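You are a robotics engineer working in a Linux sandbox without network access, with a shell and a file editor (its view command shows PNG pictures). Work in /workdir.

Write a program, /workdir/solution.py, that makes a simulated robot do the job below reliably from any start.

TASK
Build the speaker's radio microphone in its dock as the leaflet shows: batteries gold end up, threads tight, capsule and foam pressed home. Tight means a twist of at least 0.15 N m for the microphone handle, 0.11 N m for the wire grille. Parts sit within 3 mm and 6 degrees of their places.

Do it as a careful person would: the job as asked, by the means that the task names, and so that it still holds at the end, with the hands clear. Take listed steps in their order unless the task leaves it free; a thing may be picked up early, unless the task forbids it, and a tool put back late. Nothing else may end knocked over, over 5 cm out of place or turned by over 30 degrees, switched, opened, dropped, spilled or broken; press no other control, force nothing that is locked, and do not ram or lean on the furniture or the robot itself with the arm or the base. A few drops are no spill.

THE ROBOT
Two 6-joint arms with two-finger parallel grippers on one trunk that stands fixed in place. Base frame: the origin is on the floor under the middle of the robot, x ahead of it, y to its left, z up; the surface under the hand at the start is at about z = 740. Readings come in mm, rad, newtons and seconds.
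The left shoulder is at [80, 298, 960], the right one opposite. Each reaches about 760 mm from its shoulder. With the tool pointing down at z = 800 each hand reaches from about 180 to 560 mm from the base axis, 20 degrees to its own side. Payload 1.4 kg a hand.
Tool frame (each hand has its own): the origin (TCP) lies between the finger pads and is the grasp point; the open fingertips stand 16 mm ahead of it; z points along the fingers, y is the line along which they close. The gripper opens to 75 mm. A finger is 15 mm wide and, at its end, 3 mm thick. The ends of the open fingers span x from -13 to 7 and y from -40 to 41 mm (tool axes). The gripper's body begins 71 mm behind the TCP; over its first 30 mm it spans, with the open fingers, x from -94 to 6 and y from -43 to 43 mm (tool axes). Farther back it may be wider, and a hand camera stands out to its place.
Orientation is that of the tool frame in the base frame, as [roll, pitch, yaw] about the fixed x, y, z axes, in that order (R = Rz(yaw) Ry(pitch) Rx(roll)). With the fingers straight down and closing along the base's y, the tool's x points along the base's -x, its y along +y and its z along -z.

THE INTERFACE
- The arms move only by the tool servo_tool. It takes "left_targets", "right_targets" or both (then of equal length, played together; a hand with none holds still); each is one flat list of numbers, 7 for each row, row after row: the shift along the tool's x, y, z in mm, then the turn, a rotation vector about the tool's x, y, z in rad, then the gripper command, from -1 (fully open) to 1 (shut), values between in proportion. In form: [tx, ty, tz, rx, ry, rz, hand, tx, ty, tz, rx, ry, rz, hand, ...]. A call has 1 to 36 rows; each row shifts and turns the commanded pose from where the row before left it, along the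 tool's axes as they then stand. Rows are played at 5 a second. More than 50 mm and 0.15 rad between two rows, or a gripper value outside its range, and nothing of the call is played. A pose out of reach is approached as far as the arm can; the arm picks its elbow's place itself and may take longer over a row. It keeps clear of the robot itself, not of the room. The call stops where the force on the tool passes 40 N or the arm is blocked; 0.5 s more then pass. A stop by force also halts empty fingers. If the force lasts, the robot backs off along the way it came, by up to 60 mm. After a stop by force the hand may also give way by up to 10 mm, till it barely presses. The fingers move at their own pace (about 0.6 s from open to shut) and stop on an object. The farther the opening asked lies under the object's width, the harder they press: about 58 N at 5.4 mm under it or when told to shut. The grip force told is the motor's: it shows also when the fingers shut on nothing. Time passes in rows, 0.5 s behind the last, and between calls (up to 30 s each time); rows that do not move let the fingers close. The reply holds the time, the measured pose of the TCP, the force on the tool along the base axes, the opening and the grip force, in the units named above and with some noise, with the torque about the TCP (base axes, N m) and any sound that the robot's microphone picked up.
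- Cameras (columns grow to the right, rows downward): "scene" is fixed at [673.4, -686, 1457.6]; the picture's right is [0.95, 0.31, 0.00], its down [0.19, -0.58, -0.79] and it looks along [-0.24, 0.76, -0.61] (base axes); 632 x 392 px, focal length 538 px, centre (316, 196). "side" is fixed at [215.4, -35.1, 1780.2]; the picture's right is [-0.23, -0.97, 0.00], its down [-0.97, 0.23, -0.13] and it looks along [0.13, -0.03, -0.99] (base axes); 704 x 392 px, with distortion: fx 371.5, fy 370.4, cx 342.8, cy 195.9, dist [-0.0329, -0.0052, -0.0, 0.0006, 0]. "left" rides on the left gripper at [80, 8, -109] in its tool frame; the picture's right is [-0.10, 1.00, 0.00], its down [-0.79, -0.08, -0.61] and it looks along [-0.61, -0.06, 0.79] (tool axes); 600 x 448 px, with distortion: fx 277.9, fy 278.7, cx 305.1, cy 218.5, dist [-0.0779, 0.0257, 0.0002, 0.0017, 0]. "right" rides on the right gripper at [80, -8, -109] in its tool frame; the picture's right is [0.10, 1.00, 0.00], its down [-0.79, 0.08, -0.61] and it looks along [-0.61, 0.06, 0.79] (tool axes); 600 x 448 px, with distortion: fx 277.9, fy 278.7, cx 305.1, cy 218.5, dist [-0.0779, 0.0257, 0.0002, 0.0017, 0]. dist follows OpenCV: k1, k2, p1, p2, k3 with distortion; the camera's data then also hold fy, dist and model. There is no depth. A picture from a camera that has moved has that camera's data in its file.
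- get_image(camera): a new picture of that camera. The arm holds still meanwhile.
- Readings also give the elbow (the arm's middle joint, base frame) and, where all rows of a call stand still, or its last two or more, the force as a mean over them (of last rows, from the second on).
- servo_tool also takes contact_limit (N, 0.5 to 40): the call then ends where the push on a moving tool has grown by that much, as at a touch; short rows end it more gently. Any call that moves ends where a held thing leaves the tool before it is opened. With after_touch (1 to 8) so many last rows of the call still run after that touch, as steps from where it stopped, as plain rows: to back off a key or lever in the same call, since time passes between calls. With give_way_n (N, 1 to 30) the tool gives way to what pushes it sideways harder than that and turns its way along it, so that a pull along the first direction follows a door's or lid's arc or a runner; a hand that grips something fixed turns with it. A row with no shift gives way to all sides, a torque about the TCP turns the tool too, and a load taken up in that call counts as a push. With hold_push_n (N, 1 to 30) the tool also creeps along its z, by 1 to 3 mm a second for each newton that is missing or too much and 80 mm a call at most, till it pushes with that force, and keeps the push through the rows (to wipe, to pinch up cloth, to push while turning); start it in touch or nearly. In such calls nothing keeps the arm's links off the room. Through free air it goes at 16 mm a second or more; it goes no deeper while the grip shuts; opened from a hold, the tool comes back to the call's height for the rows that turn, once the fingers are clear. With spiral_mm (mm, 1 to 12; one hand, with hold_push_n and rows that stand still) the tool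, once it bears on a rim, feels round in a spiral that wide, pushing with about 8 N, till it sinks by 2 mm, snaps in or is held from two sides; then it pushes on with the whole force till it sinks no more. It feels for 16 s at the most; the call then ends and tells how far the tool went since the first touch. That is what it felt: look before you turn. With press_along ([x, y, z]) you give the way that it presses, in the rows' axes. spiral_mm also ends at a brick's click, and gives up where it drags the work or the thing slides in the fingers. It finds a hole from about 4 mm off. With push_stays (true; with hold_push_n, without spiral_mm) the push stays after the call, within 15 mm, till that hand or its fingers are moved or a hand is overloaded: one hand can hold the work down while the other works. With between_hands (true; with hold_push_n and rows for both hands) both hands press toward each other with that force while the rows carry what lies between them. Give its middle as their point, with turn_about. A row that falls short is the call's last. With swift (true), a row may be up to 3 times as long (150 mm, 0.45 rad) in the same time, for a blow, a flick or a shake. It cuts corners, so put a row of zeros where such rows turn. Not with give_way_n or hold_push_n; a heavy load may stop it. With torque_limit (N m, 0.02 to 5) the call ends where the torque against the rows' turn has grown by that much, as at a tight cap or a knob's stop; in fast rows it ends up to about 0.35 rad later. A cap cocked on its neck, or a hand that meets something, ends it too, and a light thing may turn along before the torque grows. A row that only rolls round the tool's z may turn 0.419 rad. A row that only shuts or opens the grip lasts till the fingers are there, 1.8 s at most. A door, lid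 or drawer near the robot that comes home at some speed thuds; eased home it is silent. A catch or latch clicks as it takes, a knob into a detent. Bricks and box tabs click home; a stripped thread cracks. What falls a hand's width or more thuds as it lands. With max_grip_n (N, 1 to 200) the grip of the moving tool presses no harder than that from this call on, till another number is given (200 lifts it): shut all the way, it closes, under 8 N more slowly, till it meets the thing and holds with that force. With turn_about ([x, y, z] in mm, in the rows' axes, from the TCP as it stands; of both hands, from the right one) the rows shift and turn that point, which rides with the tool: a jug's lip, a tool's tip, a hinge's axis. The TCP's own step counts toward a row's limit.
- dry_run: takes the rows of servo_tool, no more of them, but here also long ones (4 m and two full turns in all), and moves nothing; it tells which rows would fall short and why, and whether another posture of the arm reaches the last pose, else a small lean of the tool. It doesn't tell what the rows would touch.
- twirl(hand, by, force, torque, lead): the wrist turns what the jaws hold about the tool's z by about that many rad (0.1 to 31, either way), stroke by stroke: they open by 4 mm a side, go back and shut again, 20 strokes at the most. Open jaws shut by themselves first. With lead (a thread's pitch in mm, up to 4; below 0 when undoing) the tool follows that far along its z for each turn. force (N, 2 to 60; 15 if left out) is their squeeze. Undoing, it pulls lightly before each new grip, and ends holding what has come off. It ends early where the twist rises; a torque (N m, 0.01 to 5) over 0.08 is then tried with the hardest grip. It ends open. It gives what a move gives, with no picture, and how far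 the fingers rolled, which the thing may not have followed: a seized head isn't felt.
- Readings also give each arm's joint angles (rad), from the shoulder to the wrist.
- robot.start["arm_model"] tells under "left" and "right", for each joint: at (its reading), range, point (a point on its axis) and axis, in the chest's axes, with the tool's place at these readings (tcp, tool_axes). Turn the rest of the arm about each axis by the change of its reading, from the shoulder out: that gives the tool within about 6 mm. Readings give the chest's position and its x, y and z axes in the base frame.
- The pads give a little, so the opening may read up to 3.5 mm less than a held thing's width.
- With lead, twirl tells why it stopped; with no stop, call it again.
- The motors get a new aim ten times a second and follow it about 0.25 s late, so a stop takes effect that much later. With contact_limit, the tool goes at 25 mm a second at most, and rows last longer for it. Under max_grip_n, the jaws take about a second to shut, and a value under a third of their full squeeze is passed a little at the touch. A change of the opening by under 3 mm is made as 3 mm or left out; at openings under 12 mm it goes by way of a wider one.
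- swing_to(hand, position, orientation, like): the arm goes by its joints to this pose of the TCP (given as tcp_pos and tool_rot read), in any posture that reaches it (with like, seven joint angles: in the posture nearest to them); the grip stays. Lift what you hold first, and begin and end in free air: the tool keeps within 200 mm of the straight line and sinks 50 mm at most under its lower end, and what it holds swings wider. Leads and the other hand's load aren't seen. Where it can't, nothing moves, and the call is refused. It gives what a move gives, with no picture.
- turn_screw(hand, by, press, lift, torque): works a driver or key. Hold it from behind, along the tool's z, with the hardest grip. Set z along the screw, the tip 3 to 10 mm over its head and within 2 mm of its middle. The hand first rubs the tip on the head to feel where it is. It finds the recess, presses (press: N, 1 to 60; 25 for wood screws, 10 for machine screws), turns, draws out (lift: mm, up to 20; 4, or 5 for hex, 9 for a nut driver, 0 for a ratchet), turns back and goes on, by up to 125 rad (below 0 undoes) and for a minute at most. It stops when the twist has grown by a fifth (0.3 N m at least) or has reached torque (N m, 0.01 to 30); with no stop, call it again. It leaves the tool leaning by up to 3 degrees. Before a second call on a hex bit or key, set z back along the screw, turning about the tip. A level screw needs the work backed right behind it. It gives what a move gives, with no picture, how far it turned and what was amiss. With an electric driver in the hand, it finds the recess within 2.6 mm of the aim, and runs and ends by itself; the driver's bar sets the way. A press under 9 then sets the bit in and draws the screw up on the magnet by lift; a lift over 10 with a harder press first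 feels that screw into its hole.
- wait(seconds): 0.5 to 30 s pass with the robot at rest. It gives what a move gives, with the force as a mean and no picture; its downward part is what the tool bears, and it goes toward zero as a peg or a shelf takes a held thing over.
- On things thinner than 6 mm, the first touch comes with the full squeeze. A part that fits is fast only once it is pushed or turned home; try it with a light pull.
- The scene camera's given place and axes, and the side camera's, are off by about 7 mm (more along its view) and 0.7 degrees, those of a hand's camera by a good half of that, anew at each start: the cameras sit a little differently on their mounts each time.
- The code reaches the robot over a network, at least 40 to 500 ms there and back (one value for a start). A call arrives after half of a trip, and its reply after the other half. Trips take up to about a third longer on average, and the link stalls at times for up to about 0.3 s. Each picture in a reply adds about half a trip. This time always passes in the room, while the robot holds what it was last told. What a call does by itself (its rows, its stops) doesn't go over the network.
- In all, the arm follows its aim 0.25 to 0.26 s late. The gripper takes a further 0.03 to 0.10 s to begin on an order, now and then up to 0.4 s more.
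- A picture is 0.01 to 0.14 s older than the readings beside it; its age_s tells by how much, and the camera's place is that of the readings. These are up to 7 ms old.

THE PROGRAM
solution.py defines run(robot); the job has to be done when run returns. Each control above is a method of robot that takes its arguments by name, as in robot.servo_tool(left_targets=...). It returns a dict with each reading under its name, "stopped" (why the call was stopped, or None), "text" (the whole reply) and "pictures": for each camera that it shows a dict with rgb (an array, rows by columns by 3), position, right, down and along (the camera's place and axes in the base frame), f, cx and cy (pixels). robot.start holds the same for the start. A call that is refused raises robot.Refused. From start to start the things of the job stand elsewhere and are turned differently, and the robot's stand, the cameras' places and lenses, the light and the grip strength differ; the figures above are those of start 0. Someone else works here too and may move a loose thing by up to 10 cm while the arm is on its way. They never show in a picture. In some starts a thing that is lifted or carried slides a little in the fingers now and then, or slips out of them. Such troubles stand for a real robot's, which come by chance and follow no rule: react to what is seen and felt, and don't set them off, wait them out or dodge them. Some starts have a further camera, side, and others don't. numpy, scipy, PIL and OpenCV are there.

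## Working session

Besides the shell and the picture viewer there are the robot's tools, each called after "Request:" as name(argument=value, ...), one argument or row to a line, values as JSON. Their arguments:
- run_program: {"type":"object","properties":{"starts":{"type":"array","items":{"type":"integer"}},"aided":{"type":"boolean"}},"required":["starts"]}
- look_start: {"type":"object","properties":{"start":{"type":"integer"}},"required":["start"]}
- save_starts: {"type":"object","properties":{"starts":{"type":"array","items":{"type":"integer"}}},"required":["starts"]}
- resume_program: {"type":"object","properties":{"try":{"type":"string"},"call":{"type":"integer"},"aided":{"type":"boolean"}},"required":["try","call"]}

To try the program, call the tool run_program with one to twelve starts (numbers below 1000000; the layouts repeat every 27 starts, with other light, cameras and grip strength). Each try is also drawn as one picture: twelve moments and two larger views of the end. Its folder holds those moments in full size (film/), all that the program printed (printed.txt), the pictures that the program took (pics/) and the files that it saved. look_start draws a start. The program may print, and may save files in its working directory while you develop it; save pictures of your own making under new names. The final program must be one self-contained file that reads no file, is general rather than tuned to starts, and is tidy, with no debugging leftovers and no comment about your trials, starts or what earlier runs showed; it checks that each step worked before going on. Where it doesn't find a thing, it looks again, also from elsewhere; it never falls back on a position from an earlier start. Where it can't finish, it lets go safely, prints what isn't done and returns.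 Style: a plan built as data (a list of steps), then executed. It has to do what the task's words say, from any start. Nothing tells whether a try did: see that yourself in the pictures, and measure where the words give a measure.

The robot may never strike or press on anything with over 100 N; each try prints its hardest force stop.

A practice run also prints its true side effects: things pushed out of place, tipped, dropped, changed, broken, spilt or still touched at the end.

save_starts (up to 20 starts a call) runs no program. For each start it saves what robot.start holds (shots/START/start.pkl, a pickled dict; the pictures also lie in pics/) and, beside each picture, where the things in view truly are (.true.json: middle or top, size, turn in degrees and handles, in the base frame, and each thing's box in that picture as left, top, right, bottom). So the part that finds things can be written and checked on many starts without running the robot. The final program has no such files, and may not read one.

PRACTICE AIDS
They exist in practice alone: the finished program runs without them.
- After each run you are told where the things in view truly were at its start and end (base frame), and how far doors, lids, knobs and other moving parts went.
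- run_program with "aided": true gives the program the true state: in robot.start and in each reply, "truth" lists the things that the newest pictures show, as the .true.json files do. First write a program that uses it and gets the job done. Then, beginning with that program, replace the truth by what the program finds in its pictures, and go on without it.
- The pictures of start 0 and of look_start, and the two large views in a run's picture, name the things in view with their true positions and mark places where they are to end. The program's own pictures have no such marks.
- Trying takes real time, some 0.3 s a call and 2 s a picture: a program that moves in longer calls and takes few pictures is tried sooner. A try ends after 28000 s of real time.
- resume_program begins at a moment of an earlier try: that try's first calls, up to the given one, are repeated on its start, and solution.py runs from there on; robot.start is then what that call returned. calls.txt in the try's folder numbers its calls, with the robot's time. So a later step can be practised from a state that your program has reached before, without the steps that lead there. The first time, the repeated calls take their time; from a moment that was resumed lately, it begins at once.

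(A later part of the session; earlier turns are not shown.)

View /workdir/runs/053_start130/film.png

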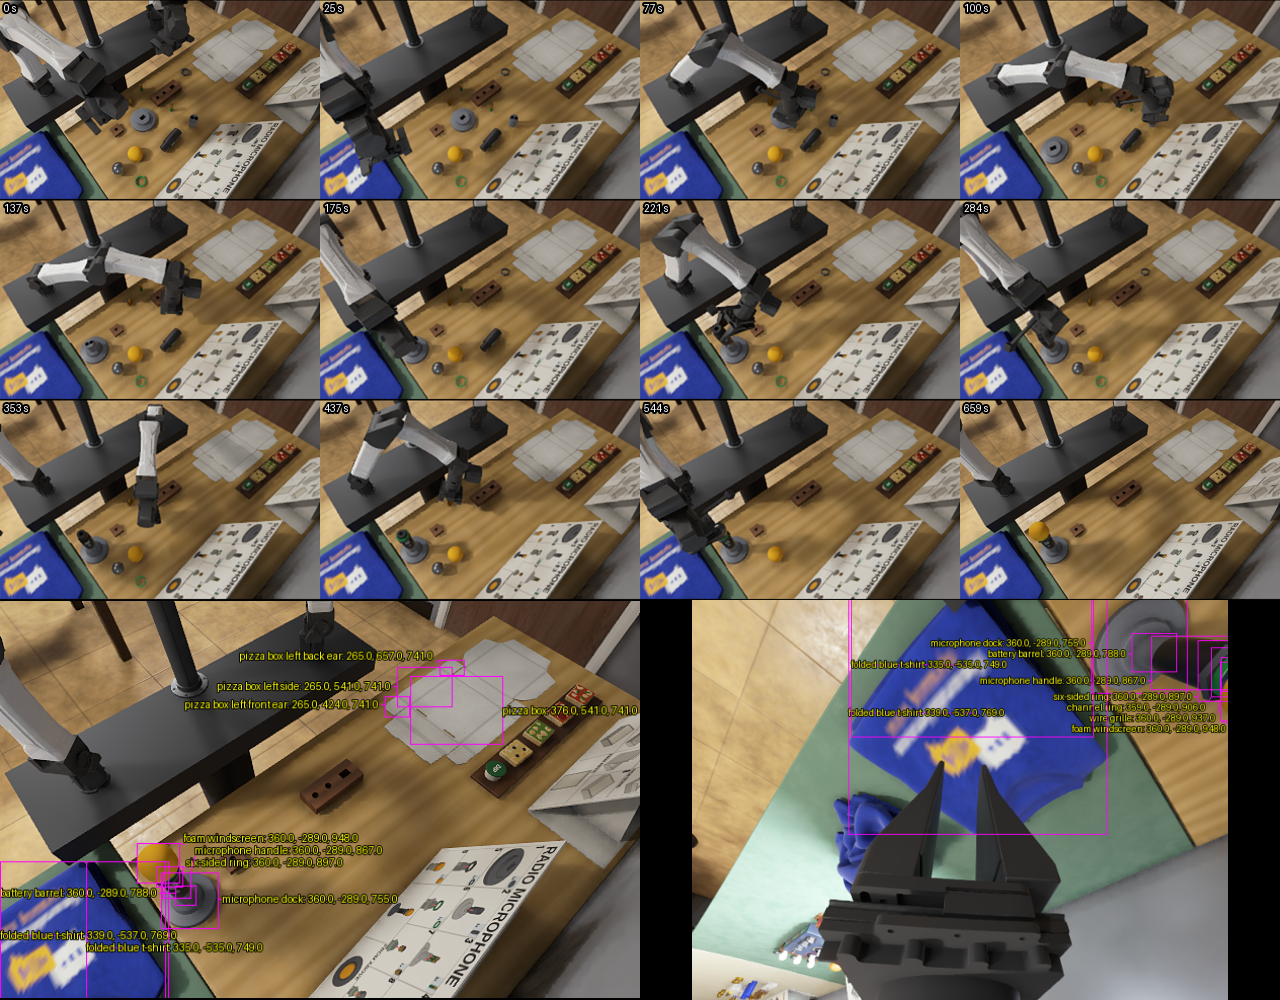

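```bash
cd /workdir && cp solution.py solution_v2.py; cp -r src src_run056
```

```text
(no output)
```

Request:
run_program(
  starts=[1000,1003,1006,1009,1012,1015,1018,1021,1024,1028],
)

```text
start 1000: the program ran to its end; ended at 762 s after 443 calls; force stops 0; side effects: none; picture: runs/056_start1000/film.png
truly, at the start (base frame, mm): microphone dock middle [669.0, -142.0, 755.0], turned -149.0 degrees; battery barrel middle [555.0, 180.0, 778.0], turned -165.0 degrees; slim battery middle [394.0, -258.0, 765.0], turned 100.0 degrees; slim battery middle [550.0, -275.0, 765.0], turned 34.0 degrees; six-sided ring middle [649.0, 67.0, 744.0], turned -90.0 degrees; channel ring middle [514.0, -145.0, 744.0], turned 77.0 degrees; microphone handle middle [438.0, -104.0, 760.0], turned 70.0 degrees; microphone capsule middle [419.0, 59.0, 751.0], turned 176.0 degrees; wire grille middle [496.0, -307.0, 766.0], turned 2.0 degrees; foam windscreen middle [681.0, -325.0, 763.0], turned -81.0 degrees; pizza box left front ear middle [415.0, 374.0, 741.0], turned to -0.0 degrees (shut 90.0, open 0.0); pizza box left side middle [415.0, 491.0, 741.0], turned to 0.0 degrees (shut 90.0, open 0.0); capsule holder middle [498.0, -222.0, 748.0], turned -90.0 degrees; pizza box front wall middle [526.0, 374.0, 741.0], turned to -0.0 degrees (shut 90.0, open 0.0); pizza box left back ear middle [415.0, 607.0, 741.0], turned to 0.0 degrees (shut 90.0, open 0.0); pizza box wall top middle [526.0, 346.0, 741.0], turned to -0.0 degrees (shut 90.0, open 0.0)
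truly, at the end (base frame, mm): microphone dock middle [403.0, -329.0, 755.0], turned -104.0 degrees; battery barrel middle [403.0, -329.0, 788.0], turned 76.0 degrees; slim battery middle [400.0, -337.0, 813.0], turned 11.0 degrees; slim battery middle [405.0, -322.0, 813.0], turned -67.0 degrees; six-sided ring middle [403.0, -330.0, 897.0], turned -75.0 degrees; channel ring middle [403.0, -330.0, 906.0], turned 31.0 degrees; microphone handle middle [403.0, -330.0, 867.0], turned 72.0 degrees; microphone capsule middle [403.0, -330.0, 927.0], turned 117.0 degrees; wire grille middle [403.0, -330.0, 937.0], turned 50.0 degrees; foam windscreen middle [403.0, -330.0, 948.0], turned -77.0 degrees; pizza box left side middle [415.0, 491.0, 741.0], turned to 0.0 degrees (shut 90.0, open 0.0); pizza box left front ear middle [415.0, 374.0, 741.0], turned to -0.0 degrees (shut 90.0, open 0.0); pizza box left back ear middle [415.0, 607.0, 741.0], turned to 0.0 degrees (shut 90.0, open 0.0); folded blue t-shirt middle [489.0, -587.0, 769.0], turned -89.0 degrees; folded blue t-shirt middle [485.0, -585.0, 749.0], turned -91.0 degrees; pizza box middle [526.0, 491.0, 741.0], turned 0.0 degrees
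truly, parts that move: pizza box left front ear turns from 90 (shut) to 0 (open) degrees: -0 at the start, -0 to -0 on the way, -0 at the end; pizza box left side turns from 90 (shut) to 0 (open) degrees: 0 at the start, 0 to 0 on the way, 0 at the end; pizza box front wall turns from 90 (shut) to 0 (open) degrees: -0 at the start, -0 to -0 on the way, -0 at the end; pizza box left back ear turns from 90 (shut) to 0 (open) degrees: 0 at the start, 0 to 0 on the way, 0 at the end; pizza box wall top turns from 90 (shut) to 0 (open) degrees: -0 at the start, -0 to -0 on the way, -0 at the end; pizza box inner wall turns from 90 (shut) to 0 (open) degrees: 0 at the start, 0 to 0 on the way, 0 at the end; pizza box right front ear turns from 90 (shut) to 0 (open) degrees: -0 at the start, -0 to -0 on the way, -0 at the end
The microphone is built.

start 1003: the program ran to its end; ended at 1111 s after 617 calls; force stops 1, the hardest at 40 N; side effects: none; picture: runs/056_start1003/film.png
truly, at the start (base frame, mm): microphone dock middle [445.0, 105.0, 755.0], turned 48.0 degrees; battery barrel middle [373.0, 247.0, 778.0], turned 11.0 degrees; slim battery middle [241.0, 347.0, 765.0], turned 112.0 degrees; slim battery middle [311.0, 23.0, 765.0], turned 101.0 degrees; six-sided ring middle [283.0, 88.0, 744.0], turned -131.0 degrees; channel ring middle [214.0, 172.0, 744.0], turned 46.0 degrees; microphone handle middle [485.0, 281.0, 760.0], turned -6.0 degrees; microphone capsule middle [388.0, -64.0, 751.0], turned 21.0 degrees; wire grille middle [551.0, -174.0, 766.0], turned -55.0 degrees; foam windscreen middle [215.0, -20.0, 763.0], turned 146.0 degrees; cell holder middle [298.0, 213.0, 753.0], turned -90.0 degrees; capsule holder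 middle [298.0, -72.0, 748.0], turned -90.0 degrees; pizza box inner wall middle [326.0, 468.0, 741.0], turned to 0.0 degrees (shut 90.0, open 0.0); pizza box wall top middle [326.0, 496.0, 741.0], turned to -0.0 degrees (shut 90.0, open 0.0); pizza box front wall middle [326.0, 524.0, 741.0], turned to -0.0 degrees (shut 90.0, open 0.0); pizza box left front ear middle [215.0, 524.0, 741.0], turned to -0.0 degrees (shut 90.0, open 0.0)
truly, at the end (base frame, mm): microphone dock middle [360.0, 377.0, 755.0], turned 88.0 degrees; battery barrel middle [360.0, 377.0, 788.0], turned 86.0 degrees; slim battery middle [361.0, 385.0, 813.0], turned 59.0 degrees; slim battery middle [359.0, 369.0, 813.0], turned -167.0 degrees; six-sided ring middle [360.0, 377.0, 897.0], turned -37.0 degrees; channel ring middle [360.0, 377.0, 906.0], turned 123.0 degrees; microphone handle middle [360.0, 377.0, 867.0], turned 112.0 degrees; microphone capsule middle [360.0, 377.0, 927.0], turned -88.0 degrees; wire grille middle [360.0, 377.0, 937.0], turned 23.0 degrees; foam windscreen middle [360.0, 377.0, 948.0], turned 94.0 degrees; folded blue t-shirt middle [289.0, -437.0, 769.0], turned -89.0 degrees; pizza box left front ear middle [215.0, 524.0, 741.0], turned to -0.0 degrees (shut 90.0, open 0.0); folded blue t-shirt middle [285.0, -435.0, 749.0], turned -91.0 degrees; pizza box wall top middle [326.0, 496.0, 741.0], turned to -0.0 degrees (shut 90.0, open 0.0); pizza box inner wall middle [326.0, 468.0, 741.0], turned to 0.0 degrees (shut 90.0, open 0.0); pizza box front wall middle [326.0, 524.0, 741.0], turned to -0.0 degrees (shut 90.0, open 0.0)
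truly, parts that move: pizza box inner wall turns from 90 (shut) to 0 (open) degrees: 0 at the start, 0 to 0 on the way, 0 at the end; pizza box wall top turns from 90 (shut) to 0 (open) degrees: -0 at the start, -0 to -0 on the way, -0 at the end; pizza box front wall turns from 90 (shut) to 0 (open) degrees: -0 at the start, -0 to -0 on the way, -0 at the end; pizza box left front ear turns from 90 (shut) to 0 (open) degrees: -0 at the start, -0 to -0 on the way, -0 at the end; pizza box right front ear turns from 90 (shut) to 0 (open) degrees: -0 at the start, -0 to -0 on the way, -0 at the end; pizza box left side turns from 90 (shut) to 0 (open) degrees: 0 at the start, 0 to 0 on the way, 0 at the end
Setback: the handle is not where it should be.
Setback: the left arm was stopped: stopped in row 5 (left hand): the force on the tool passed its limit at 40 N (the readings are from after the stop); the commanded pose is now the measured one.
The microphone is built.

start 1006: the program ran to its end; ended at 797 s after 408 calls; force stops 0; side effects: none; picture: runs/056_start1006/film.png
truly, at the start (base frame, mm): microphone dock middle [401.0, -74.0, 755.0], turned -92.0 degrees; battery barrel middle [449.0, 33.0, 778.0], turned -130.0 degrees; slim battery middle [486.0, -16.0, 765.0], turned 171.0 degrees; slim battery middle [513.0, -109.0, 765.0], turned 180.0 degrees; six-sided ring middle [266.0, 21.0, 744.0], turned 37.0 degrees; channel ring middle [580.0, -123.0, 744.0], turned -76.0 degrees; microphone handle middle [512.0, 143.0, 760.0], turned 10.0 degrees; microphone capsule middle [250.0, -95.0, 751.0], turned -87.0 degrees; wire grille middle [274.0, -296.0, 766.0], turned 137.0 degrees; foam windscreen middle [484.0,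 -220.0, 763.0], turned 45.0 degrees; cell holder middle [348.0, 113.0, 753.0], turned -90.0 degrees; capsule holder middle [348.0, -172.0, 748.0], turned -90.0 degrees; pizza box inner wall middle [376.0, 368.0, 741.0], turned to 0.0 degrees (shut 90.0, open 0.0); pizza box wall top middle [376.0, 396.0, 741.0], turned to -0.0 degrees (shut 90.0, open 0.0); pizza box left front ear middle [265.0, 424.0, 741.0], turned to -0.0 degrees (shut 90.0, open 0.0); pizza box front wall middle [376.0, 424.0, 741.0], turned to -0.0 degrees (shut 90.0, open 0.0)
truly, at the end (base frame, mm): microphone dock middle [345.0, -64.0, 755.0], turned -14.0 degrees; battery barrel middle [345.0, -64.0, 788.0], turned 164.0 degrees; slim battery middle [338.0, -62.0, 813.0], turned -78.0 degrees; slim battery middle [353.0, -67.0, 813.0], turned -60.0 degrees; six-sided ring middle [345.0, -64.0, 897.0], turned 67.0 degrees; channel ring middle [345.0, -64.0, 906.0], turned -171.0 degrees; microphone handle middle [345.0, -64.0, 867.0], turned 44.0 degrees; microphone capsule middle [345.0, -64.0, 927.0], turned -24.0 degrees; wire grille middle [345.0, -64.0, 937.0], turned 28.0 degrees; foam windscreen middle [344.0, -64.0, 947.0], turned -87.0 degrees; folded blue t-shirt middle [339.0, -537.0, 769.0], turned -89.0 degrees; folded blue t-shirt middle [335.0, -535.0, 749.0], turned -91.0 degrees; pizza box left side middle [265.0, 541.0, 741.0], turned to 0.0 degrees (shut 90.0, open 0.0); pizza box left front ear middle [265.0, 424.0, 741.0], turned to -0.0 degrees (shut 90.0, open 0.0); pizza box middle [376.0, 541.0, 741.0], turned 0.0 degrees; pizza box left back ear middle [265.0, 657.0, 741.0], turned to 0.0 degrees (shut 90.0, open 0.0)
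truly, parts that move: pizza box inner wall turns from 90 (shut) to 0 (open) degrees: 0 at the start, 0 to 0 on the way, 0 at the end; pizza box wall top turns from 90 (shut) to 0 (open) degrees: -0 at the start, -0 to -0 on the way, -0 at the end; pizza box left front ear turns from 90 (shut) to 0 (open) degrees: -0 at the start, -0 to -0 on the way, -0 at the end; pizza box front wall turns from 90 (shut) to 0 (open) degrees: -0 at the start, -0 to -0 on the way, -0 at the end; pizza box right front ear turns from 90 (shut) to 0 (open) degrees: -0 at the start, -0 to -0 on the way, -0 at the end; pizza box left side turns from 90 (shut) to 0 (open) degrees: 0 at the start, 0 to 0 on the way, 0 at the end; pizza box left back ear turns from 90 (shut) to 0 (open) degrees: 0 at the start, 0 to 0 on the way, 0 at the end
Setback: the left arm was stopped: stopped in row 7 (left hand): the held thing left the tool; the commanded pose is now the measured one.
The microphone is built.

start 1009: the program ran to its end; ended at 514 s after 154 calls; force stops 0; side effects: none; picture: runs/056_start1009/film.png
truly, at the start (base frame, mm): microphone dock middle [425.0, 305.0, 755.0], turned 173.0 degrees; battery barrel middle [205.0, 133.0, 778.0], turned 121.0 degrees; slim battery middle [350.0, 70.0, 765.0], turned -169.0 degrees; slim battery middle [248.0, -79.0, 765.0], turned 34.0 degrees; six-sided ring middle [449.0, 149.0, 744.0], turned 70.0 degrees; channel ring middle [339.0, 22.0, 744.0], turned -4.0 degrees; microphone handle middle [410.0, -97.0, 760.0], turned 178.0 degrees; microphone capsule middle [232.0, -34.0, 751.0], turned 65.0 degrees; wire grille middle [461.0, -20.0, 766.0], turned -146.0 degrees; foam windscreen middle [271.0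, -176.0, 763.0], turned 86.0 degrees; capsule holder middle [298.0, -72.0, 748.0], turned -90.0 degrees; cell holder middle [298.0, 213.0, 753.0], turned -90.0 degrees; pizza box inner wall middle [326.0, 468.0, 741.0], turned to 0.0 degrees (shut 90.0, open 0.0); pizza box wall top middle [326.0, 496.0, 741.0], turned to -0.0 degrees (shut 90.0, open 0.0); pizza box front wall middle [326.0, 524.0, 741.0], turned to -0.0 degrees (shut 90.0, open 0.0); pizza box left front ear middle [215.0, 524.0, 741.0], turned to -0.0 degrees (shut 90.0, open 0.0)
truly, at the end (base frame, mm): microphone dock middle [425.0, 305.0, 755.0], turned 173.0 degrees; battery barrel middle [181.0, 108.0, 758.0], turned 141.0 degrees; slim battery middle [350.0, 70.0, 765.0], turned -169.0 degrees; slim battery middle [248.0, -79.0, 765.0], turned 34.0 degrees; six-sided ring middle [449.0, 149.0, 744.0], turned 70.0 degrees; channel ring middle [339.0, 22.0, 744.0], turned -4.0 degrees; microphone handle middle [410.0, -97.0, 760.0], turned 178.0 degrees; microphone capsule middle [232.0, -34.0, 751.0], turned 65.0 degrees; wire grille middle [461.0, -20.0, 766.0], turned -146.0 degrees; foam windscreen middle [271.0, -176.0, 763.0], turned 86.0 degrees; folded blue t-shirt middle [289.0, -437.0, 769.0], turned -89.0 degrees; folded blue t-shirt middle [285.0, -435.0, 749.0], turned -91.0 degrees; pizza box left front ear middle [215.0, 524.0, 741.0], turned to -0.0 degrees (shut 90.0, open 0.0); pizza box wall top middle [326.0, 496.0, 741.0], turned to -0.0 degrees (shut 90.0, open 0.0); pizza box inner wall middle [326.0, 468.0, 741.0], turned to 0.0 degrees (shut 90.0, open 0.0); pizza box front wall middle [326.0, 524.0, 741.0], turned to -0.0 degrees (shut 90.0, open 0.0)
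truly, parts that move: pizza box inner wall turns from 90 (shut) to 0 (open) degrees: 0 at the start, 0 to 0 on the way, 0 at the end; pizza box wall top turns from 90 (shut) to 0 (open) degrees: -0 at the start, -0 to -0 on the way, -0 at the end; pizza box front wall turns from 90 (shut) to 0 (open) degrees: -0 at the start, -0 to -0 on the way, -0 at the end; pizza box left front ear turns from 90 (shut) to 0 (open) degrees: -0 at the start, -0 to -0 on the way, -0 at the end; pizza box right front ear turns from 90 (shut) to 0 (open) degrees: -0 at the start, -0 to -0 on the way, -0 at the end; pizza box left side turns from 90 (shut) to 0 (open) degrees: 0 at the start, 0 to 0 on the way, 0 at the end
Setback: the barrel has slipped out.
Setback: no hand can take the barrel.
Setback: no hand can take the barrel.
Setback: no hand can take the barrel.
Setback: no hand can take the barrel.
Setback: no hand can take the barrel.
Setback: no hand can take the barrel.
Not done: barrel, battery, battery, handle, six-sided ring, channel ring, capsule, grille, foam.

start 1012: the program ran to its end; ended at 1032 s after 470 calls; force stops 1, the hardest at 40 N; side effects: none; picture: runs/056_start1012/film.png
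truly, at the start (base frame, mm): microphone dock middle [436.0, 36.0, 755.0], turned -4.0 degrees; battery barrel middle [544.0, 294.0, 778.0], turned 21.0 degrees; slim battery middle [421.0, -84.0, 765.0], turned 83.0 degrees; slim battery middle [459.0, 160.0, 765.0], turned -98.0 degrees; six-sided ring middle [519.0, 165.0, 744.0], turned 103.0 degrees; channel ring middle [569.0, 72.0, 744.0], turned -25.0 degrees; microphone handle middle [289.0, 28.0, 760.0], turned 134.0 degrees; microphone capsule middle [419.0, -183.0, 751.0], turned 4.0 degrees; wire grille middle [359.0, -166.0, 766.0], turned 0.0 degrees; foam windscreen middle [557.0, -78.0, 763.0], turned -92.0 degrees; cell holder middle [348.0, 213.0, 753.0], turned -90.0 degrees; capsule holder middle [348.0, -72.0, 748.0], turned -90.0 degrees; folded blue t-shirt middle [339.0, -437.0, 769.0], turned -89.0 degrees; pizza box inner wall middle [376.0, 468.0, 741.0], turned to 0.0 degrees (shut 90.0, open 0.0); folded blue t-shirt middle [335.0, -435.0, 749.0], turned -91.0 degrees; pizza box wall top middle [376.0, 496.0, 741.0], turned to -0.0 degrees (shut 90.0, open 0.0)
truly, at the end (base frame, mm): microphone dock middle [383.0, 380.0, 755.0], turned 14.0 degrees; battery barrel middle [383.0, 380.0, 788.0], turned 13.0 degrees; slim battery middle [375.0, 379.0, 813.0], turned 38.0 degrees; slim battery middle [391.0, 382.0, 813.0], turned -10.0 degrees; six-sided ring middle [383.0, 381.0, 897.0], turned 101.0 degrees; channel ring middle [383.0, 380.0, 906.0], turned 166.0 degrees; microphone handle middle [383.0, 380.0, 867.0], turned 145.0 degrees; wire grille middle [383.0, 380.0, 937.0], turned 51.0 degrees; foam windscreen middle [383.0, 380.0, 948.0], turned -40.0 degrees; folded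 blue t-shirt middle [339.0, -437.0, 769.0], turned -89.0 degrees; pizza box left front ear middle [265.0, 524.0, 741.0], turned to -0.0 degrees (shut 90.0, open 0.0); folded blue t-shirt middle [335.0, -435.0, 749.0], turned -91.0 degrees; pizza box left side middle [265.0, 641.0, 741.0], turned to 0.0 degrees (shut 90.0, open 0.0); pizza box wall top middle [376.0, 496.0, 741.0], turned to -0.0 degrees (shut 90.0, open 0.0); pizza box inner wall middle [376.0, 468.0, 741.0], turned to 0.0 degrees (shut 90.0, open 0.0); pizza box front wall middle [376.0, 524.0, 741.0], turned to -0.0 degrees (shut 90.0, open 0.0)
truly, parts that move: pizza box inner wall turns from 90 (shut) to 0 (open) degrees: 0 at the start, 0 to 0 on the way, 0 at the end; pizza box wall top turns from 90 (shut) to 0 (open) degrees: -0 at the start, -0 to -0 on the way, -0 at the end; pizza box front wall turns from 90 (shut) to 0 (open) degrees: -0 at the start, -0 to -0 on the way, -0 at the end; pizza box left front ear turns from 90 (shut) to 0 (open) degrees: -0 at the start, -0 to -0 on the way, -0 at the end; pizza box right front ear turns from 90 (shut) to 0 (open) degrees: -0 at the start, -0 to -0 on the way, -0 at the end; pizza box left side turns from 90 (shut) to 0 (open) degrees: 0 at the start, 0 to 0 on the way, 0 at the end
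Setback: the dock was missed.
Setback: the left arm was stopped: stopped in row 7 (left hand): the held thing left the tool; the commanded pose is now the measured one.
Setback: the capsule had to be pushed clear.
The microphone is built.

start 1015: the program ran to its end; ended at 656 s after 358 calls; force stops 0; side effects: none; picture: runs/056_start1015/film.png
truly, at the start (base frame, mm): microphone dock middle [402.0, -94.0, 755.0], turned -11.0 degrees; battery barrel middle [198.0, -29.0, 778.0], turned -150.0 degrees; slim battery middle [522.0, -6.0, 765.0], turned -92.0 degrees; slim battery middle [232.0, 73.0, 765.0], turned 179.0 degrees; six-sided ring middle [446.0, 54.0, 744.0], turned 48.0 degrees; channel ring middle [412.0, -331.0, 744.0], turned 156.0 degrees; microphone handle middle [440.0, 183.0, 760.0], turned -128.0 degrees; microphone capsule middle [501.0, -88.0, 751.0], turned -113.0 degrees; wire grille middle [266.0, -120.0, 766.0], turned -41.0 degrees; foam windscreen middle [495.0, -253.0, 763.0], turned 103.0 degrees; capsule holder middle [298.0, -222.0, 748.0], turned -90.0 degrees; cell holder middle [298.0, 63.0, 753.0], turned -90.0 degrees; pizza box inner wall middle [326.0, 318.0, 741.0], turned to 0.0 degrees (shut 90.0, open 0.0); pizza box wall top middle [326.0, 346.0, 741.0], turned to -0.0 degrees (shut 90.0, open 0.0); pizza box front wall middle [326.0, 374.0, 741.0], turned to -0.0 degrees (shut 90.0, open 0.0); pizza box right front ear middle [438.0, 374.0, 741.0], turned to -0.0 degrees (shut 90.0, open 0.0)
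truly, at the end (base frame, mm): microphone dock middle [387.0, -226.0, 755.0], turned 87.0 degrees; battery barrel middle [387.0, -226.0, 788.0], turned -95.0 degrees; slim battery middle [386.0, -234.0, 813.0], turned 101.0 degrees; slim battery middle [388.0, -218.0, 813.0], turned 89.0 degrees; six-sided ring middle [387.0, -226.0, 897.0], turned -59.0 degrees; channel ring middle [387.0, -226.0, 906.0], turned 175.0 degrees; microphone handle middle [387.0, -226.0, 867.0], turned 105.0 degrees; microphone capsule middle [387.0, -226.0, 927.0], turned 129.0 degrees; wire grille middle [387.0, -226.0, 937.0], turned -97.0 degrees; foam windscreen middle [387.0, -226.0, 948.0], turned -178.0 degrees; folded blue t-shirt middle [289.0, -587.0, 769.0], turned -89.0 degrees; pizza box left side middle [215.0, 491.0, 741.0], turned to 0.0 degrees (shut 90.0, open 0.0); folded blue t-shirt middle [285.0, -585.0, 749.0], turned -91.0 degrees; pizza box middle [326.0, 491.0, 741.0], turned 0.0 degrees; pizza box left back ear middle [215.0, 607.0, 741.0], turned to 0.0 degrees (shut 90.0, open 0.0); pizza box left front ear middle [215.0, 374.0, 741.0], turned to -0.0 degrees (shut 90.0, open 0.0)
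truly, parts that move: pizza box inner wall turns from 90 (shut) to 0 (open) degrees: 0 at the start, 0 to 0 on the way, 0 at the end; pizza box wall top turns from 90 (shut) to 0 (open) degrees: -0 at the start, -0 to -0 on the way, -0 at the end; pizza box front wall turns from 90 (shut) to 0 (open) degrees: -0 at the start, -0 to -0 on the way, -0 at the end; pizza box right front ear turns from 90 (shut) to 0 (open) degrees: -0 at the start, -0 to -0 on the way, -0 at the end; pizza box left front ear turns from 90 (shut) to 0 (open) degrees: -0 at the start, -0 to -0 on the way, -0 at the end; pizza box right side turns from 90 (shut) to 0 (open) degrees: 0 at the start, 0 to 0 on the way, 0 at the end; pizza box left side turns from 90 (shut) to 0 (open) degrees: 0 at the start, 0 to 0 on the way, 0 at the end; pizza box left back ear turns from 90 (shut) to 0 (open) degrees: 0 at the start, 0 to 0 on the way, 0 at the end
The microphone is built.

start 1018: the program ran to its end; ended at 866 s after 451 calls; force stops 0; side effects: none; picture: runs/056_start1018/film.png
truly, at the start (base frame, mm): microphone dock middle [529.0, -2.0, 755.0], turned -2.0 degrees; battery barrel middle [380.0, -10.0, 778.0], turned 95.0 degrees; slim battery middle [505.0, 249.0, 765.0], turned -31.0 degrees; slim battery middle [628.0, 52.0, 765.0], turned 107.0 degrees; six-sided ring middle [319.0, 235.0, 744.0], turned 111.0 degrees; channel ring middle [562.0, -252.0, 744.0], turned 9.0 degrees; microphone handle middle [529.0, 120.0, 760.0], turned -114.0 degrees; microphone capsule middle [436.0, -13.0, 751.0], turned -121.0 degrees; wire grille middle [645.0, -41.0, 766.0], turned 80.0 degrees; foam windscreen middle [320.0, -134.0, 763.0], turned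 68.0 degrees; cell holder middle [398.0, 163.0, 753.0], turned -90.0 degrees; capsule holder middle [398.0, -122.0, 748.0], turned -90.0 degrees; pizza box inner wall middle [426.0, 418.0, 741.0], turned to 0.0 degrees (shut 90.0, open 0.0); pizza box wall top middle [426.0, 446.0, 741.0], turned to -0.0 degrees (shut 90.0, open 0.0); pizza box left front ear middle [314.0, 474.0, 741.0], turned to -0.0 degrees (shut 90.0, open 0.0); pizza box front wall middle [426.0, 475.0, 741.0], turned to -0.0 degrees (shut 90.0, open 0.0)
truly, at the end (base frame, mm): microphone dock middle [399.0, 320.0, 755.0], turned -92.0 degrees; battery barrel middle [399.0, 320.0, 788.0], turned 87.0 degrees; slim battery middle [398.0, 312.0, 813.0], turned 44.0 degrees; slim battery middle [400.0, 328.0, 813.0], turned 173.0 degrees; six-sided ring middle [399.0, 321.0, 897.0], turned -112.0 degrees; channel ring middle [399.0, 320.0, 906.0], turned 138.0 degrees; microphone handle middle [399.0, 320.0, 867.0], turned -119.0 degrees; microphone capsule middle [399.0, 320.0, 927.0], turned 97.0 degrees; wire grille middle [399.0, 320.0, 937.0], turned 14.0 degrees; foam windscreen middle [399.0, 320.0, 948.0], turned 101.0 degrees; pizza box left front ear middle [314.0, 474.0, 741.0], turned to -0.0 degrees (shut 90.0, open 0.0); folded blue t-shirt middle [390.0, -487.0, 769.0], turned -89.0 degrees; folded blue t-shirt middle [385.0, -485.0, 749.0], turned -91.0 degrees; pizza box left side middle [314.0, 591.0, 741.0], turned to 0.0 degrees (shut 90.0, open 0.0); pizza box front wall middle [426.0, 475.0, 741.0], turned to -0.0 degrees (shut 90.0, open 0.0); pizza box wall top middle [426.0, 446.0, 741.0], turned to -0.0 degrees (shut 90.0, open 0.0)
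truly, parts that move: pizza box inner wall turns from 90 (shut) to 0 (open) degrees: 0 at the start, 0 to 0 on the way, 0 at the end; pizza box wall top turns from 90 (shut) to 0 (open) degrees: -0 at the start, -0 to -0 on the way, -0 at the end; pizza box left front ear turns from 90 (shut) to 0 (open) degrees: -0 at the start, -0 to -0 on the way, -0 at the end; pizza box front wall turns from 90 (shut) to 0 (open) degrees: -0 at the start, -0 to -0 on the way, -0 at the end; pizza box right front ear turns from 90 (shut) to 0 (open) degrees: -0 at the start, -0 to -0 on the way, -0 at the end; pizza box left side turns from 90 (shut) to 0 (open) degrees: 0 at the start, 0 to 0 on the way, 0 at the end; pizza box left back ear turns from 90 (shut) to 0 (open) degrees: 0 at the start, 0 to 0 on the way, 0 at the end
Setback: the foam is not where it should be.
The microphone is built.

start 1021: the program ran to its end; ended at 734 s after 375 calls; force stops 0; side effects: none; picture: runs/056_start1021/film.png
truly, at the start (base frame, mm): microphone dock middle [384.0, -56.0, 755.0], turned -87.0 degrees; battery barrel middle [543.0, 89.0, 778.0], turned -146.0 degrees; slim battery middle [253.0, 39.0, 765.0], turned -123.0 degrees; slim battery middle [429.0, 73.0, 765.0], turned 47.0 degrees; six-sided ring middle [314.0, 277.0, 744.0], turned 94.0 degrees; channel ring middle [577.0, -224.0, 744.0], turned -29.0 degrees; microphone handle middle [535.0, -32.0, 760.0], turned 99.0 degrees; microphone capsule middle [279.0, -49.0, 751.0], turned -45.0 degrees; wire grille middle [490.0, -260.0, 766.0], turned -51.0 degrees; foam windscreen middle [485.0, -176.0, 763.0], turned 170.0 degrees; cell holder middle [348.0, 113.0, 753.0], turned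 -90.0 degrees; capsule holder middle [348.0, -172.0, 748.0], turned -90.0 degrees; pizza box inner wall middle [376.0, 368.0, 741.0], turned to 0.0 degrees (shut 90.0, open 0.0); pizza box wall top middle [376.0, 396.0, 741.0], turned to -0.0 degrees (shut 90.0, open 0.0); pizza box left front ear middle [265.0, 424.0, 741.0], turned to -0.0 degrees (shut 90.0, open 0.0); pizza box front wall middle [376.0, 424.0, 741.0], turned to -0.0 degrees (shut 90.0, open 0.0)
truly, at the end (base frame, mm): microphone dock middle [357.0, -287.0, 755.0], turned -106.0 degrees; battery barrel middle [357.0, -287.0, 788.0], turned -107.0 degrees; slim battery middle [359.0, -279.0, 813.0], turned 170.0 degrees; slim battery middle [354.0, -294.0, 813.0], turned 90.0 degrees; six-sided ring middle [357.0, -287.0, 897.0], turned 19.0 degrees; channel ring middle [357.0, -287.0, 906.0], turned -37.0 degrees; microphone handle middle [357.0, -287.0, 867.0], turned 70.0 degrees; microphone capsule middle [357.0, -287.0, 927.0], turned -128.0 degrees; wire grille middle [357.0, -287.0, 937.0], turned 30.0 degrees; foam windscreen middle [357.0, -287.0, 948.0], turned -110.0 degrees; folded blue t-shirt middle [339.0, -537.0, 769.0], turned -89.0 degrees; folded blue t-shirt middle [335.0, -535.0, 749.0], turned -91.0 degrees; pizza box left side middle [265.0, 541.0, 741.0], turned to 0.0 degrees (shut 90.0, open 0.0); pizza box left front ear middle [265.0, 424.0, 741.0], turned to -0.0 degrees (shut 90.0, open 0.0); pizza box left back ear middle [265.0, 657.0, 741.0], turned to 0.0 degrees (shut 90.0, open 0.0); pizza box front wall middle [376.0, 424.0, 741.0], turned to -0.0 degrees (shut 90.0, open 0.0)
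truly, parts that move: pizza box inner wall turns from 90 (shut) to 0 (open) degrees: 0 at the start, 0 to 0 on the way, 0 at the end; pizza box wall top turns from 90 (shut) to 0 (open) degrees: -0 at the start, -0 to -0 on the way, -0 at the end; pizza box left front ear turns from 90 (shut) to 0 (open) degrees: -0 at the start, -0 to -0 on the way, -0 at the end; pizza box front wall turns from 90 (shut) to 0 (open) degrees: -0 at the start, -0 to -0 on the way, -0 at the end; pizza box right front ear turns from 90 (shut) to 0 (open) degrees: -0 at the start, -0 to -0 on the way, -0 at the end; pizza box left side turns from 90 (shut) to 0 (open) degrees: 0 at the start, 0 to 0 on the way, 0 at the end; pizza box left back ear turns from 90 (shut) to 0 (open) degrees: 0 at the start, 0 to 0 on the way, 0 at the end
The microphone is built.

start 1024: the program ran to its end; ended at 791 s after 421 calls; force stops 0; side effects: none; picture: runs/056_start1024/film.png
truly, at the start (base frame, mm): microphone dock middle [637.0, 71.0, 755.0], turned 81.0 degrees; battery barrel middle [641.0, 229.0, 778.0], turned -134.0 degrees; slim battery middle [356.0, -40.0, 765.0], turned 48.0 degrees; slim battery middle [387.0, 12.0, 765.0], turned 86.0 degrees; six-sided ring middle [487.0, 257.0, 744.0], turned -8.0 degrees; channel ring middle [572.0, -198.0, 744.0], turned 130.0 degrees; microphone handle middle [531.0, 123.0, 760.0], turned 91.0 degrees; microphone capsule middle [376.0, -161.0, 751.0], turned -6.0 degrees; wire grille middle [476.0, -88.0, 766.0], turned -44.0 degrees; foam windscreen middle [482.0, -254.0, 763.0], turned 112.0 degrees; cell holder middle [448.0, 113.0, 753.0], turned -90.0 degrees; pizza box inner wall middle [476.0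, 368.0, 741.0], turned to 0.0 degrees (shut 90.0, open 0.0); folded blue t-shirt middle [439.0, -537.0, 769.0], turned -89.0 degrees; pizza box left front ear middle [365.0, 424.0, 741.0], turned to -0.0 degrees (shut 90.0, open 0.0); pizza box wall top middle [476.0, 396.0, 741.0], turned to -0.0 degrees (shut 90.0, open 0.0); folded blue t-shirt middle [435.0, -535.0, 749.0], turned -91.0 degrees
truly, at the end (base frame, mm): microphone dock middle [369.0, 278.0, 755.0], turned 105.0 degrees; battery barrel middle [369.0, 278.0, 788.0], turned -77.0 degrees; slim battery middle [367.0, 286.0, 813.0], turned 91.0 degrees; slim battery middle [370.0, 270.0, 813.0], turned 162.0 degrees; six-sided ring middle [369.0, 278.0, 897.0], turned -90.0 degrees; channel ring middle [369.0, 278.0, 906.0], turned 24.0 degrees; microphone handle middle [369.0, 278.0, 867.0], turned -138.0 degrees; microphone capsule middle [369.0, 278.0, 927.0], turned -111.0 degrees; wire grille middle [369.0, 278.0, 937.0], turned 149.0 degrees; foam windscreen middle [369.0, 278.0, 948.0], turned -72.0 degrees; pizza box left side middle [365.0, 541.0, 741.0], turned to 0.0 degrees (shut 90.0, open 0.0); pizza box left front ear middle [365.0, 424.0, 741.0], turned to -0.0 degrees (shut 90.0, open 0.0); folded blue t-shirt middle [439.0, -537.0, 769.0], turned -89.0 degrees; folded blue t-shirt middle [435.0, -535.0, 749.0], turned -91.0 degrees; pizza box left back ear middle [365.0, 657.0, 741.0], turned to 0.0 degrees (shut 90.0, open 0.0); pizza box middle [476.0, 541.0, 741.0], turned 0.0 degrees
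truly, parts that move: pizza box inner wall turns from 90 (shut) to 0 (open) degrees: 0 at the start, 0 to 0 on the way, 0 at the end; pizza box left front ear turns from 90 (shut) to 0 (open) degrees: -0 at the start, -0 to -0 on the way, -0 at the end; pizza box wall top turns from 90 (shut) to 0 (open) degrees: -0 at the start, -0 to -0 on the way, -0 at the end; pizza box front wall turns from 90 (shut) to 0 (open) degrees: -0 at the start, -0 to -0 on the way, -0 at the end; pizza box left side turns from 90 (shut) to 0 (open) degrees: 0 at the start, 0 to 0 on the way, 0 at the end; pizza box right front ear turns from 90 (shut) to 0 (open) degrees: -0 at the start, -0 to -0 on the way, -0 at the end; pizza box left back ear turns from 90 (shut) to 0 (open) degrees: 0 at the start, 0 to 0 on the way, 0 at the end
Setback: the left arm was stopped: stopped in row 18 (left hand): the arm was blocked; the commanded pose is now the measured one.
The microphone is built.

start 1028: the program ran to its end; ended at 936 s after 447 calls; force stops 0; side effects: none; picture: runs/056_start1028/film.png
truly, at the start (base frame, mm): microphone dock middle [537.0, 32.0, 755.0], turned -91.0 degrees; battery barrel middle [578.0, 260.0, 778.0], turned -24.0 degrees; slim battery middle [567.0, 140.0, 765.0], turned 146.0 degrees; slim battery middle [375.0, 132.0, 765.0], turned 78.0 degrees; six-sided ring middle [522.0, -103.0, 744.0], turned -81.0 degrees; channel ring middle [397.0, -170.0, 744.0], turned 46.0 degrees; microphone handle middle [403.0, 45.0, 760.0], turned 26.0 degrees; microphone capsule middle [652.0, 73.0, 751.0], turned -160.0 degrees; wire grille middle [376.0, -88.0, 766.0], turned 79.0 degrees; foam windscreen middle [625.0, -82.0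, 763.0], turned 50.0 degrees; cell holder middle [448.0, 213.0, 753.0], turned -90.0 degrees; capsule holder middle [448.0, -72.0, 748.0], turned -90.0 degrees; folded blue t-shirt middle [439.0, -437.0, 769.0], turned -89.0 degrees; folded blue t-shirt middle [435.0, -435.0, 749.0], turned -91.0 degrees; pizza box inner wall middle [476.0, 468.0, 741.0], turned to 0.0 degrees (shut 90.0, open 0.0)
truly, at the end (base frame, mm): microphone dock middle [390.0, 377.0, 755.0], turned 75.0 degrees; battery barrel middle [390.0, 377.0, 788.0], turned 74.0 degrees; slim battery middle [393.0, 385.0, 813.0], turned -65.0 degrees; slim battery middle [387.0, 370.0, 813.0], turned 173.0 degrees; six-sided ring middle [390.0, 377.0, 897.0], turned -21.0 degrees; channel ring middle [390.0, 377.0, 906.0], turned 144.0 degrees; microphone handle middle [390.0, 377.0, 867.0], turned 88.0 degrees; microphone capsule middle [390.0, 377.0, 927.0], turned 84.0 degrees; wire grille middle [390.0, 377.0, 937.0], turned 154.0 degrees; foam windscreen middle [390.0, 377.0, 948.0], turned 110.0 degrees; pizza box left front ear middle [365.0, 524.0, 741.0], turned to -0.0 degrees (shut 90.0, open 0.0); folded blue t-shirt middle [439.0, -437.0, 769.0], turned -89.0 degrees; folded blue t-shirt middle [435.0, -435.0, 749.0], turned -91.0 degrees; pizza box left side middle [365.0, 641.0, 741.0], turned to 0.0 degrees (shut 90.0, open 0.0); pizza box inner wall middle [476.0, 468.0, 741.0], turned to 0.0 degrees (shut 90.0, open 0.0); pizza box wall top middle [476.0, 496.0, 741.0], turned to -0.0 degrees (shut 90.0, open 0.0)
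truly, parts that move: pizza box inner wall turns from 90 (shut) to 0 (open) degrees: 0 at the start, 0 to 0 on the way, 0 at the end; pizza box left front ear turns from 90 (shut) to 0 (open) degrees: -0 at the start, -0 to -0 on the way, -0 at the end; pizza box wall top turns from 90 (shut) to 0 (open) degrees: -0 at the start, -0 to -0 on the way, -0 at the end; pizza box front wall turns from 90 (shut) to 0 (open) degrees: -0 at the start, -0 to -0 on the way, -0 at the end; pizza box left side turns from 90 (shut) to 0 (open) degrees: 0 at the start, 0 to 0 on the way, 0 at the end; pizza box right front ear turns from 90 (shut) to 0 (open) degrees: -0 at the start, -0 to -0 on the way, -0 at the end
The microphone is built.
```

```bash
cd /workdir; ls runs/056_start1003 | head; ls runs/056_start1003/pics | wc -l; ls runs/056_start1003/pics | head -4; head -c 600 runs/056_start1003/calls.txt; echo; for s in 1003 1012 1024 1009; do echo == $s; cat runs/056_start$s/printed.txt | cut -c1-150; grep -n -i "stop\|block\|force" runs/056_start$s/calls.txt | cut -c1-200 | head; done
```

```text
calls.txt
film
film.png
pics
printed.txt
solution.py
350
000_left.json
000_left.png
000_right.json
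000_right.png
1 3.8 s servo_tool
2 5.1 s servo_tool
3 5.2 s get_image
4 7.0 s servo_tool
5 7.1 s get_image
6 10.2 s servo_tool
7 10.3 s get_image
8 12.5 s servo_tool
9 12.6 s get_image
10 14.3 s servo_tool
11 14.4 s get_image
12 15.6 s wait
13 15.7 s get_image
14 17.8 s servo_tool
15 17.9 s get_image
16 20.8 s servo_tool
17 20.9 s get_image
18 23.4 s servo_tool
19 25.4 s servo_tool
20 25.5 s get_image
21 27.2 s servo_tool
22 27.2 s get_image
23 30.4 s servo_tool
24 30.5 s get_image
25 32.7 s servo_tool
26 32.8 s get_image
27 34.7 s servo_tool
28 34.9 s get_image
29 37.0 s servo_tool
30 37.3 s get_image
31 4
== 1003
Setback: the handle is not where it should be.
Setback: the left arm was stopped: stopped in row 5 (left hand): the force on the tool passed its limit at 40 N (the readings are from after the stop)
The microphone is built.
== 1012
Setback: the dock was missed.
Setback: the left arm was stopped: stopped in row 7 (left hand): the held thing left the tool; the commanded pose is now the measured one.
Setback: the capsule had to be pushed clear.
The microphone is built.
== 1024
Setback: the left arm was stopped: stopped in row 18 (left hand): the arm was blocked; the commanded pose is now the measured one.
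The microphone is built.
== 1009
Setback: the barrel has slipped out.
Setback: no hand can take the barrel.
Setback: no hand can take the barrel.
Setback: no hand can take the barrel.
Setback: no hand can take the barrel.
Setback: no hand can take the barrel.
Setback: no hand can take the barrel.
Not done: barrel, battery, battery, handle, six-sided ring, channel ring, capsule, grille, foam.
```

```bash
cd /workdir; cmp solution.py solution_v2.py && echo same; ls runs | tail -15; cat runs/056_start1009/printed.txt | cut -c1-200; echo ----; cat runs/056_start1012/printed.txt | cut -c1-200; echo ---; cat runs/056_start1003/printed.txt | cut -c1-200; echo ---; cat runs/056_start1024/printed.txt | cut -c1-200
```

```text
same
055_start141
055_start142
055_start145
055_start146
055_start149
056_start1000
056_start1003
056_start1006
056_start1009
056_start1012
056_start1015
056_start1018
056_start1021
056_start1024
056_start1028
Setback: the barrel has slipped out.
Setback: no hand can take the barrel.
Setback: no hand can take the barrel.
Setback: no hand can take the barrel.
Setback: no hand can take the barrel.
Setback: no hand can take the barrel.
Setback: no hand can take the barrel.
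Not done: barrel, battery, battery, handle, six-sided ring, channel ring, capsule, grille, foam.
----
Setback: the dock was missed.
Setback: the left arm was stopped: stopped in row 7 (left hand): the held thing left the tool; the commanded pose is now the measured one.
Setback: the capsule had to be pushed clear.
The microphone is built.
---
Setback: the handle is not where it should be.
Setback: the left arm was stopped: stopped in row 5 (left hand): the force on the tool passed its limit at 40 N (the readings are from after the stop); the commanded pose is now the measured one.
The microphone is built.
---
Setback: the left arm was stopped: stopped in row 18 (left hand): the arm was blocked; the commanded pose is now the measured one.
The microphone is built.
```

```bash
cd /workdir; wc -l src/*; cat src/l_job.py
```

```text
    82 src/a_geo.py
    77 src/b_chain.py
   175 src/c_shapes.py
   100 src/d_picture.py
   275 src/e_belief.py
   186 src/f_arm.py
   192 src/g_cell.py
   340 src/h_finding.py
   292 src/i_planning.py
   199 src/j_handling.py
   218 src/k_mating.py
    92 src/l_job.py
  2228 total
# ---------------------------------------------------------------- the job

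# Each part goes to its seat on the host; then the named method sees it home, with those settings.
Step = namedtuple('Step', 'part host seat finish settings', defaults=[{}])
PLAN = [
    Step('dock', None, None, 'check'),
    Step('barrel', 'dock', (0, 0, 9.3), 'check'),
    Step('battery', 'barrel', (-7.98, 0, 39), 'check'),
    Step('battery', 'barrel', (7.98, 0, 39), 'check'),
    Step('handle', 'barrel', (0, 0, 65.8), 'screw', {'torque': .35}),
    Step('six-sided ring', 'handle', (0, 0, 78.2), 'tamp', {'opening': 35}),
    Step('channel ring', 'handle', (0, 0, 87), 'tamp', {'opening': 35}),
    Step('capsule', 'handle', (0, 0, 96.6), 'press', {'opening': 4}),
    Step('grille', 'handle', (0, 0, 96), 'screw', {'torque': .3}),
    Step('foam', 'grille', (0, 0, 13.5), 'press', {'opening': 22}),
]
TRIES_A_STEP = 7


class Job(Builder):
    def do(self, step, thing):
        if any(arm.load for arm in self.arms):
            raise Setback('a hand is still full')
        if not thing.known:
            raise Setback(f'the {thing.name} is not found')
        if step.host is None:
            site = self.site(thing)
            if norm((site - thing.world())[:2, 3]) > 5:
                self.set_down(self.fetch(thing, Goal(site, 40)), [(site, 0)])
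        elif thing.seat is None or not thing.stacked:
            self.place(thing, self.things[PARTS.index(step.host)], frame(step.seat))
        getattr(self, step.finish)(thing, **step.settings)
        thing.done = True

    def attempt(self, action, *arguments):
        """Runs an action; tells whether it went through, and prints the trouble if not."""
        try:
            action(*arguments)
            return True
        except Exception as trouble:
            print(f'Setback: {trouble}.')
            return False

    def prepare(self):
        views = self.sweep(*SWEEPS[0])
        for _ in range(2):
            self.hunt(views, set(SHAPES))
        if not self.known():
            raise Setback('nothing is found on the table')
        self.measure_field(views)
        self.measure_field(self.survey(views, SWEEPS[1:]))
        self.first_views = views

    def recover(self, thing):
        """Frees the hands, and looks anew at the part and at where the hand was."""
        arm = self.active
        hand = np.r_[arm.world()[:2, 3], TABLE + 20]
        for blind in (False, True, True, True):
            if self.attempt(self.free_hand, arm, blind):
                places = [thing.middle()] if thing.known else []
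                if not places or norm((places[0] - hand)[:2]) > 120:
                    places.append(hand)
                if self.attempt(self.review, places):
                    return
                arm = self.active

    def work(self, plan):
        """Takes the first step that is not done, till all are done or one has failed too often."""
        failures = dict.fromkeys(self.things, 0)
        while undone := [(step, thing) for step, thing in zip(plan, self.things) if not thing.done]:
            step, thing = undone[0]
            was_known = thing.known
            if not self.attempt(self.do, step, thing):
                failures[thing] += 1 if was_known else 3
                if failures[thing] >= TRIES_A_STEP:
                    return
                self.recover(thing)

    def execute(self, plan):
        if any(self.attempt(self.prepare) for _ in range(3)):
            self.work(plan)
        for arm in (self.active, self.other(self.active)):
            for _ in range(3):
                if arm.grip:
                    self.attempt(self.free_hand, arm, True)
            self.attempt(self.park, arm)
        undone = [step.part for step, thing in zip(plan, self.things) if not thing.done]
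        print('Not done: ' + ', '.join(undone) + '.' if undone else 'The microphone is built.')


def run(robot):
    Job(robot).execute(PLAN)
```

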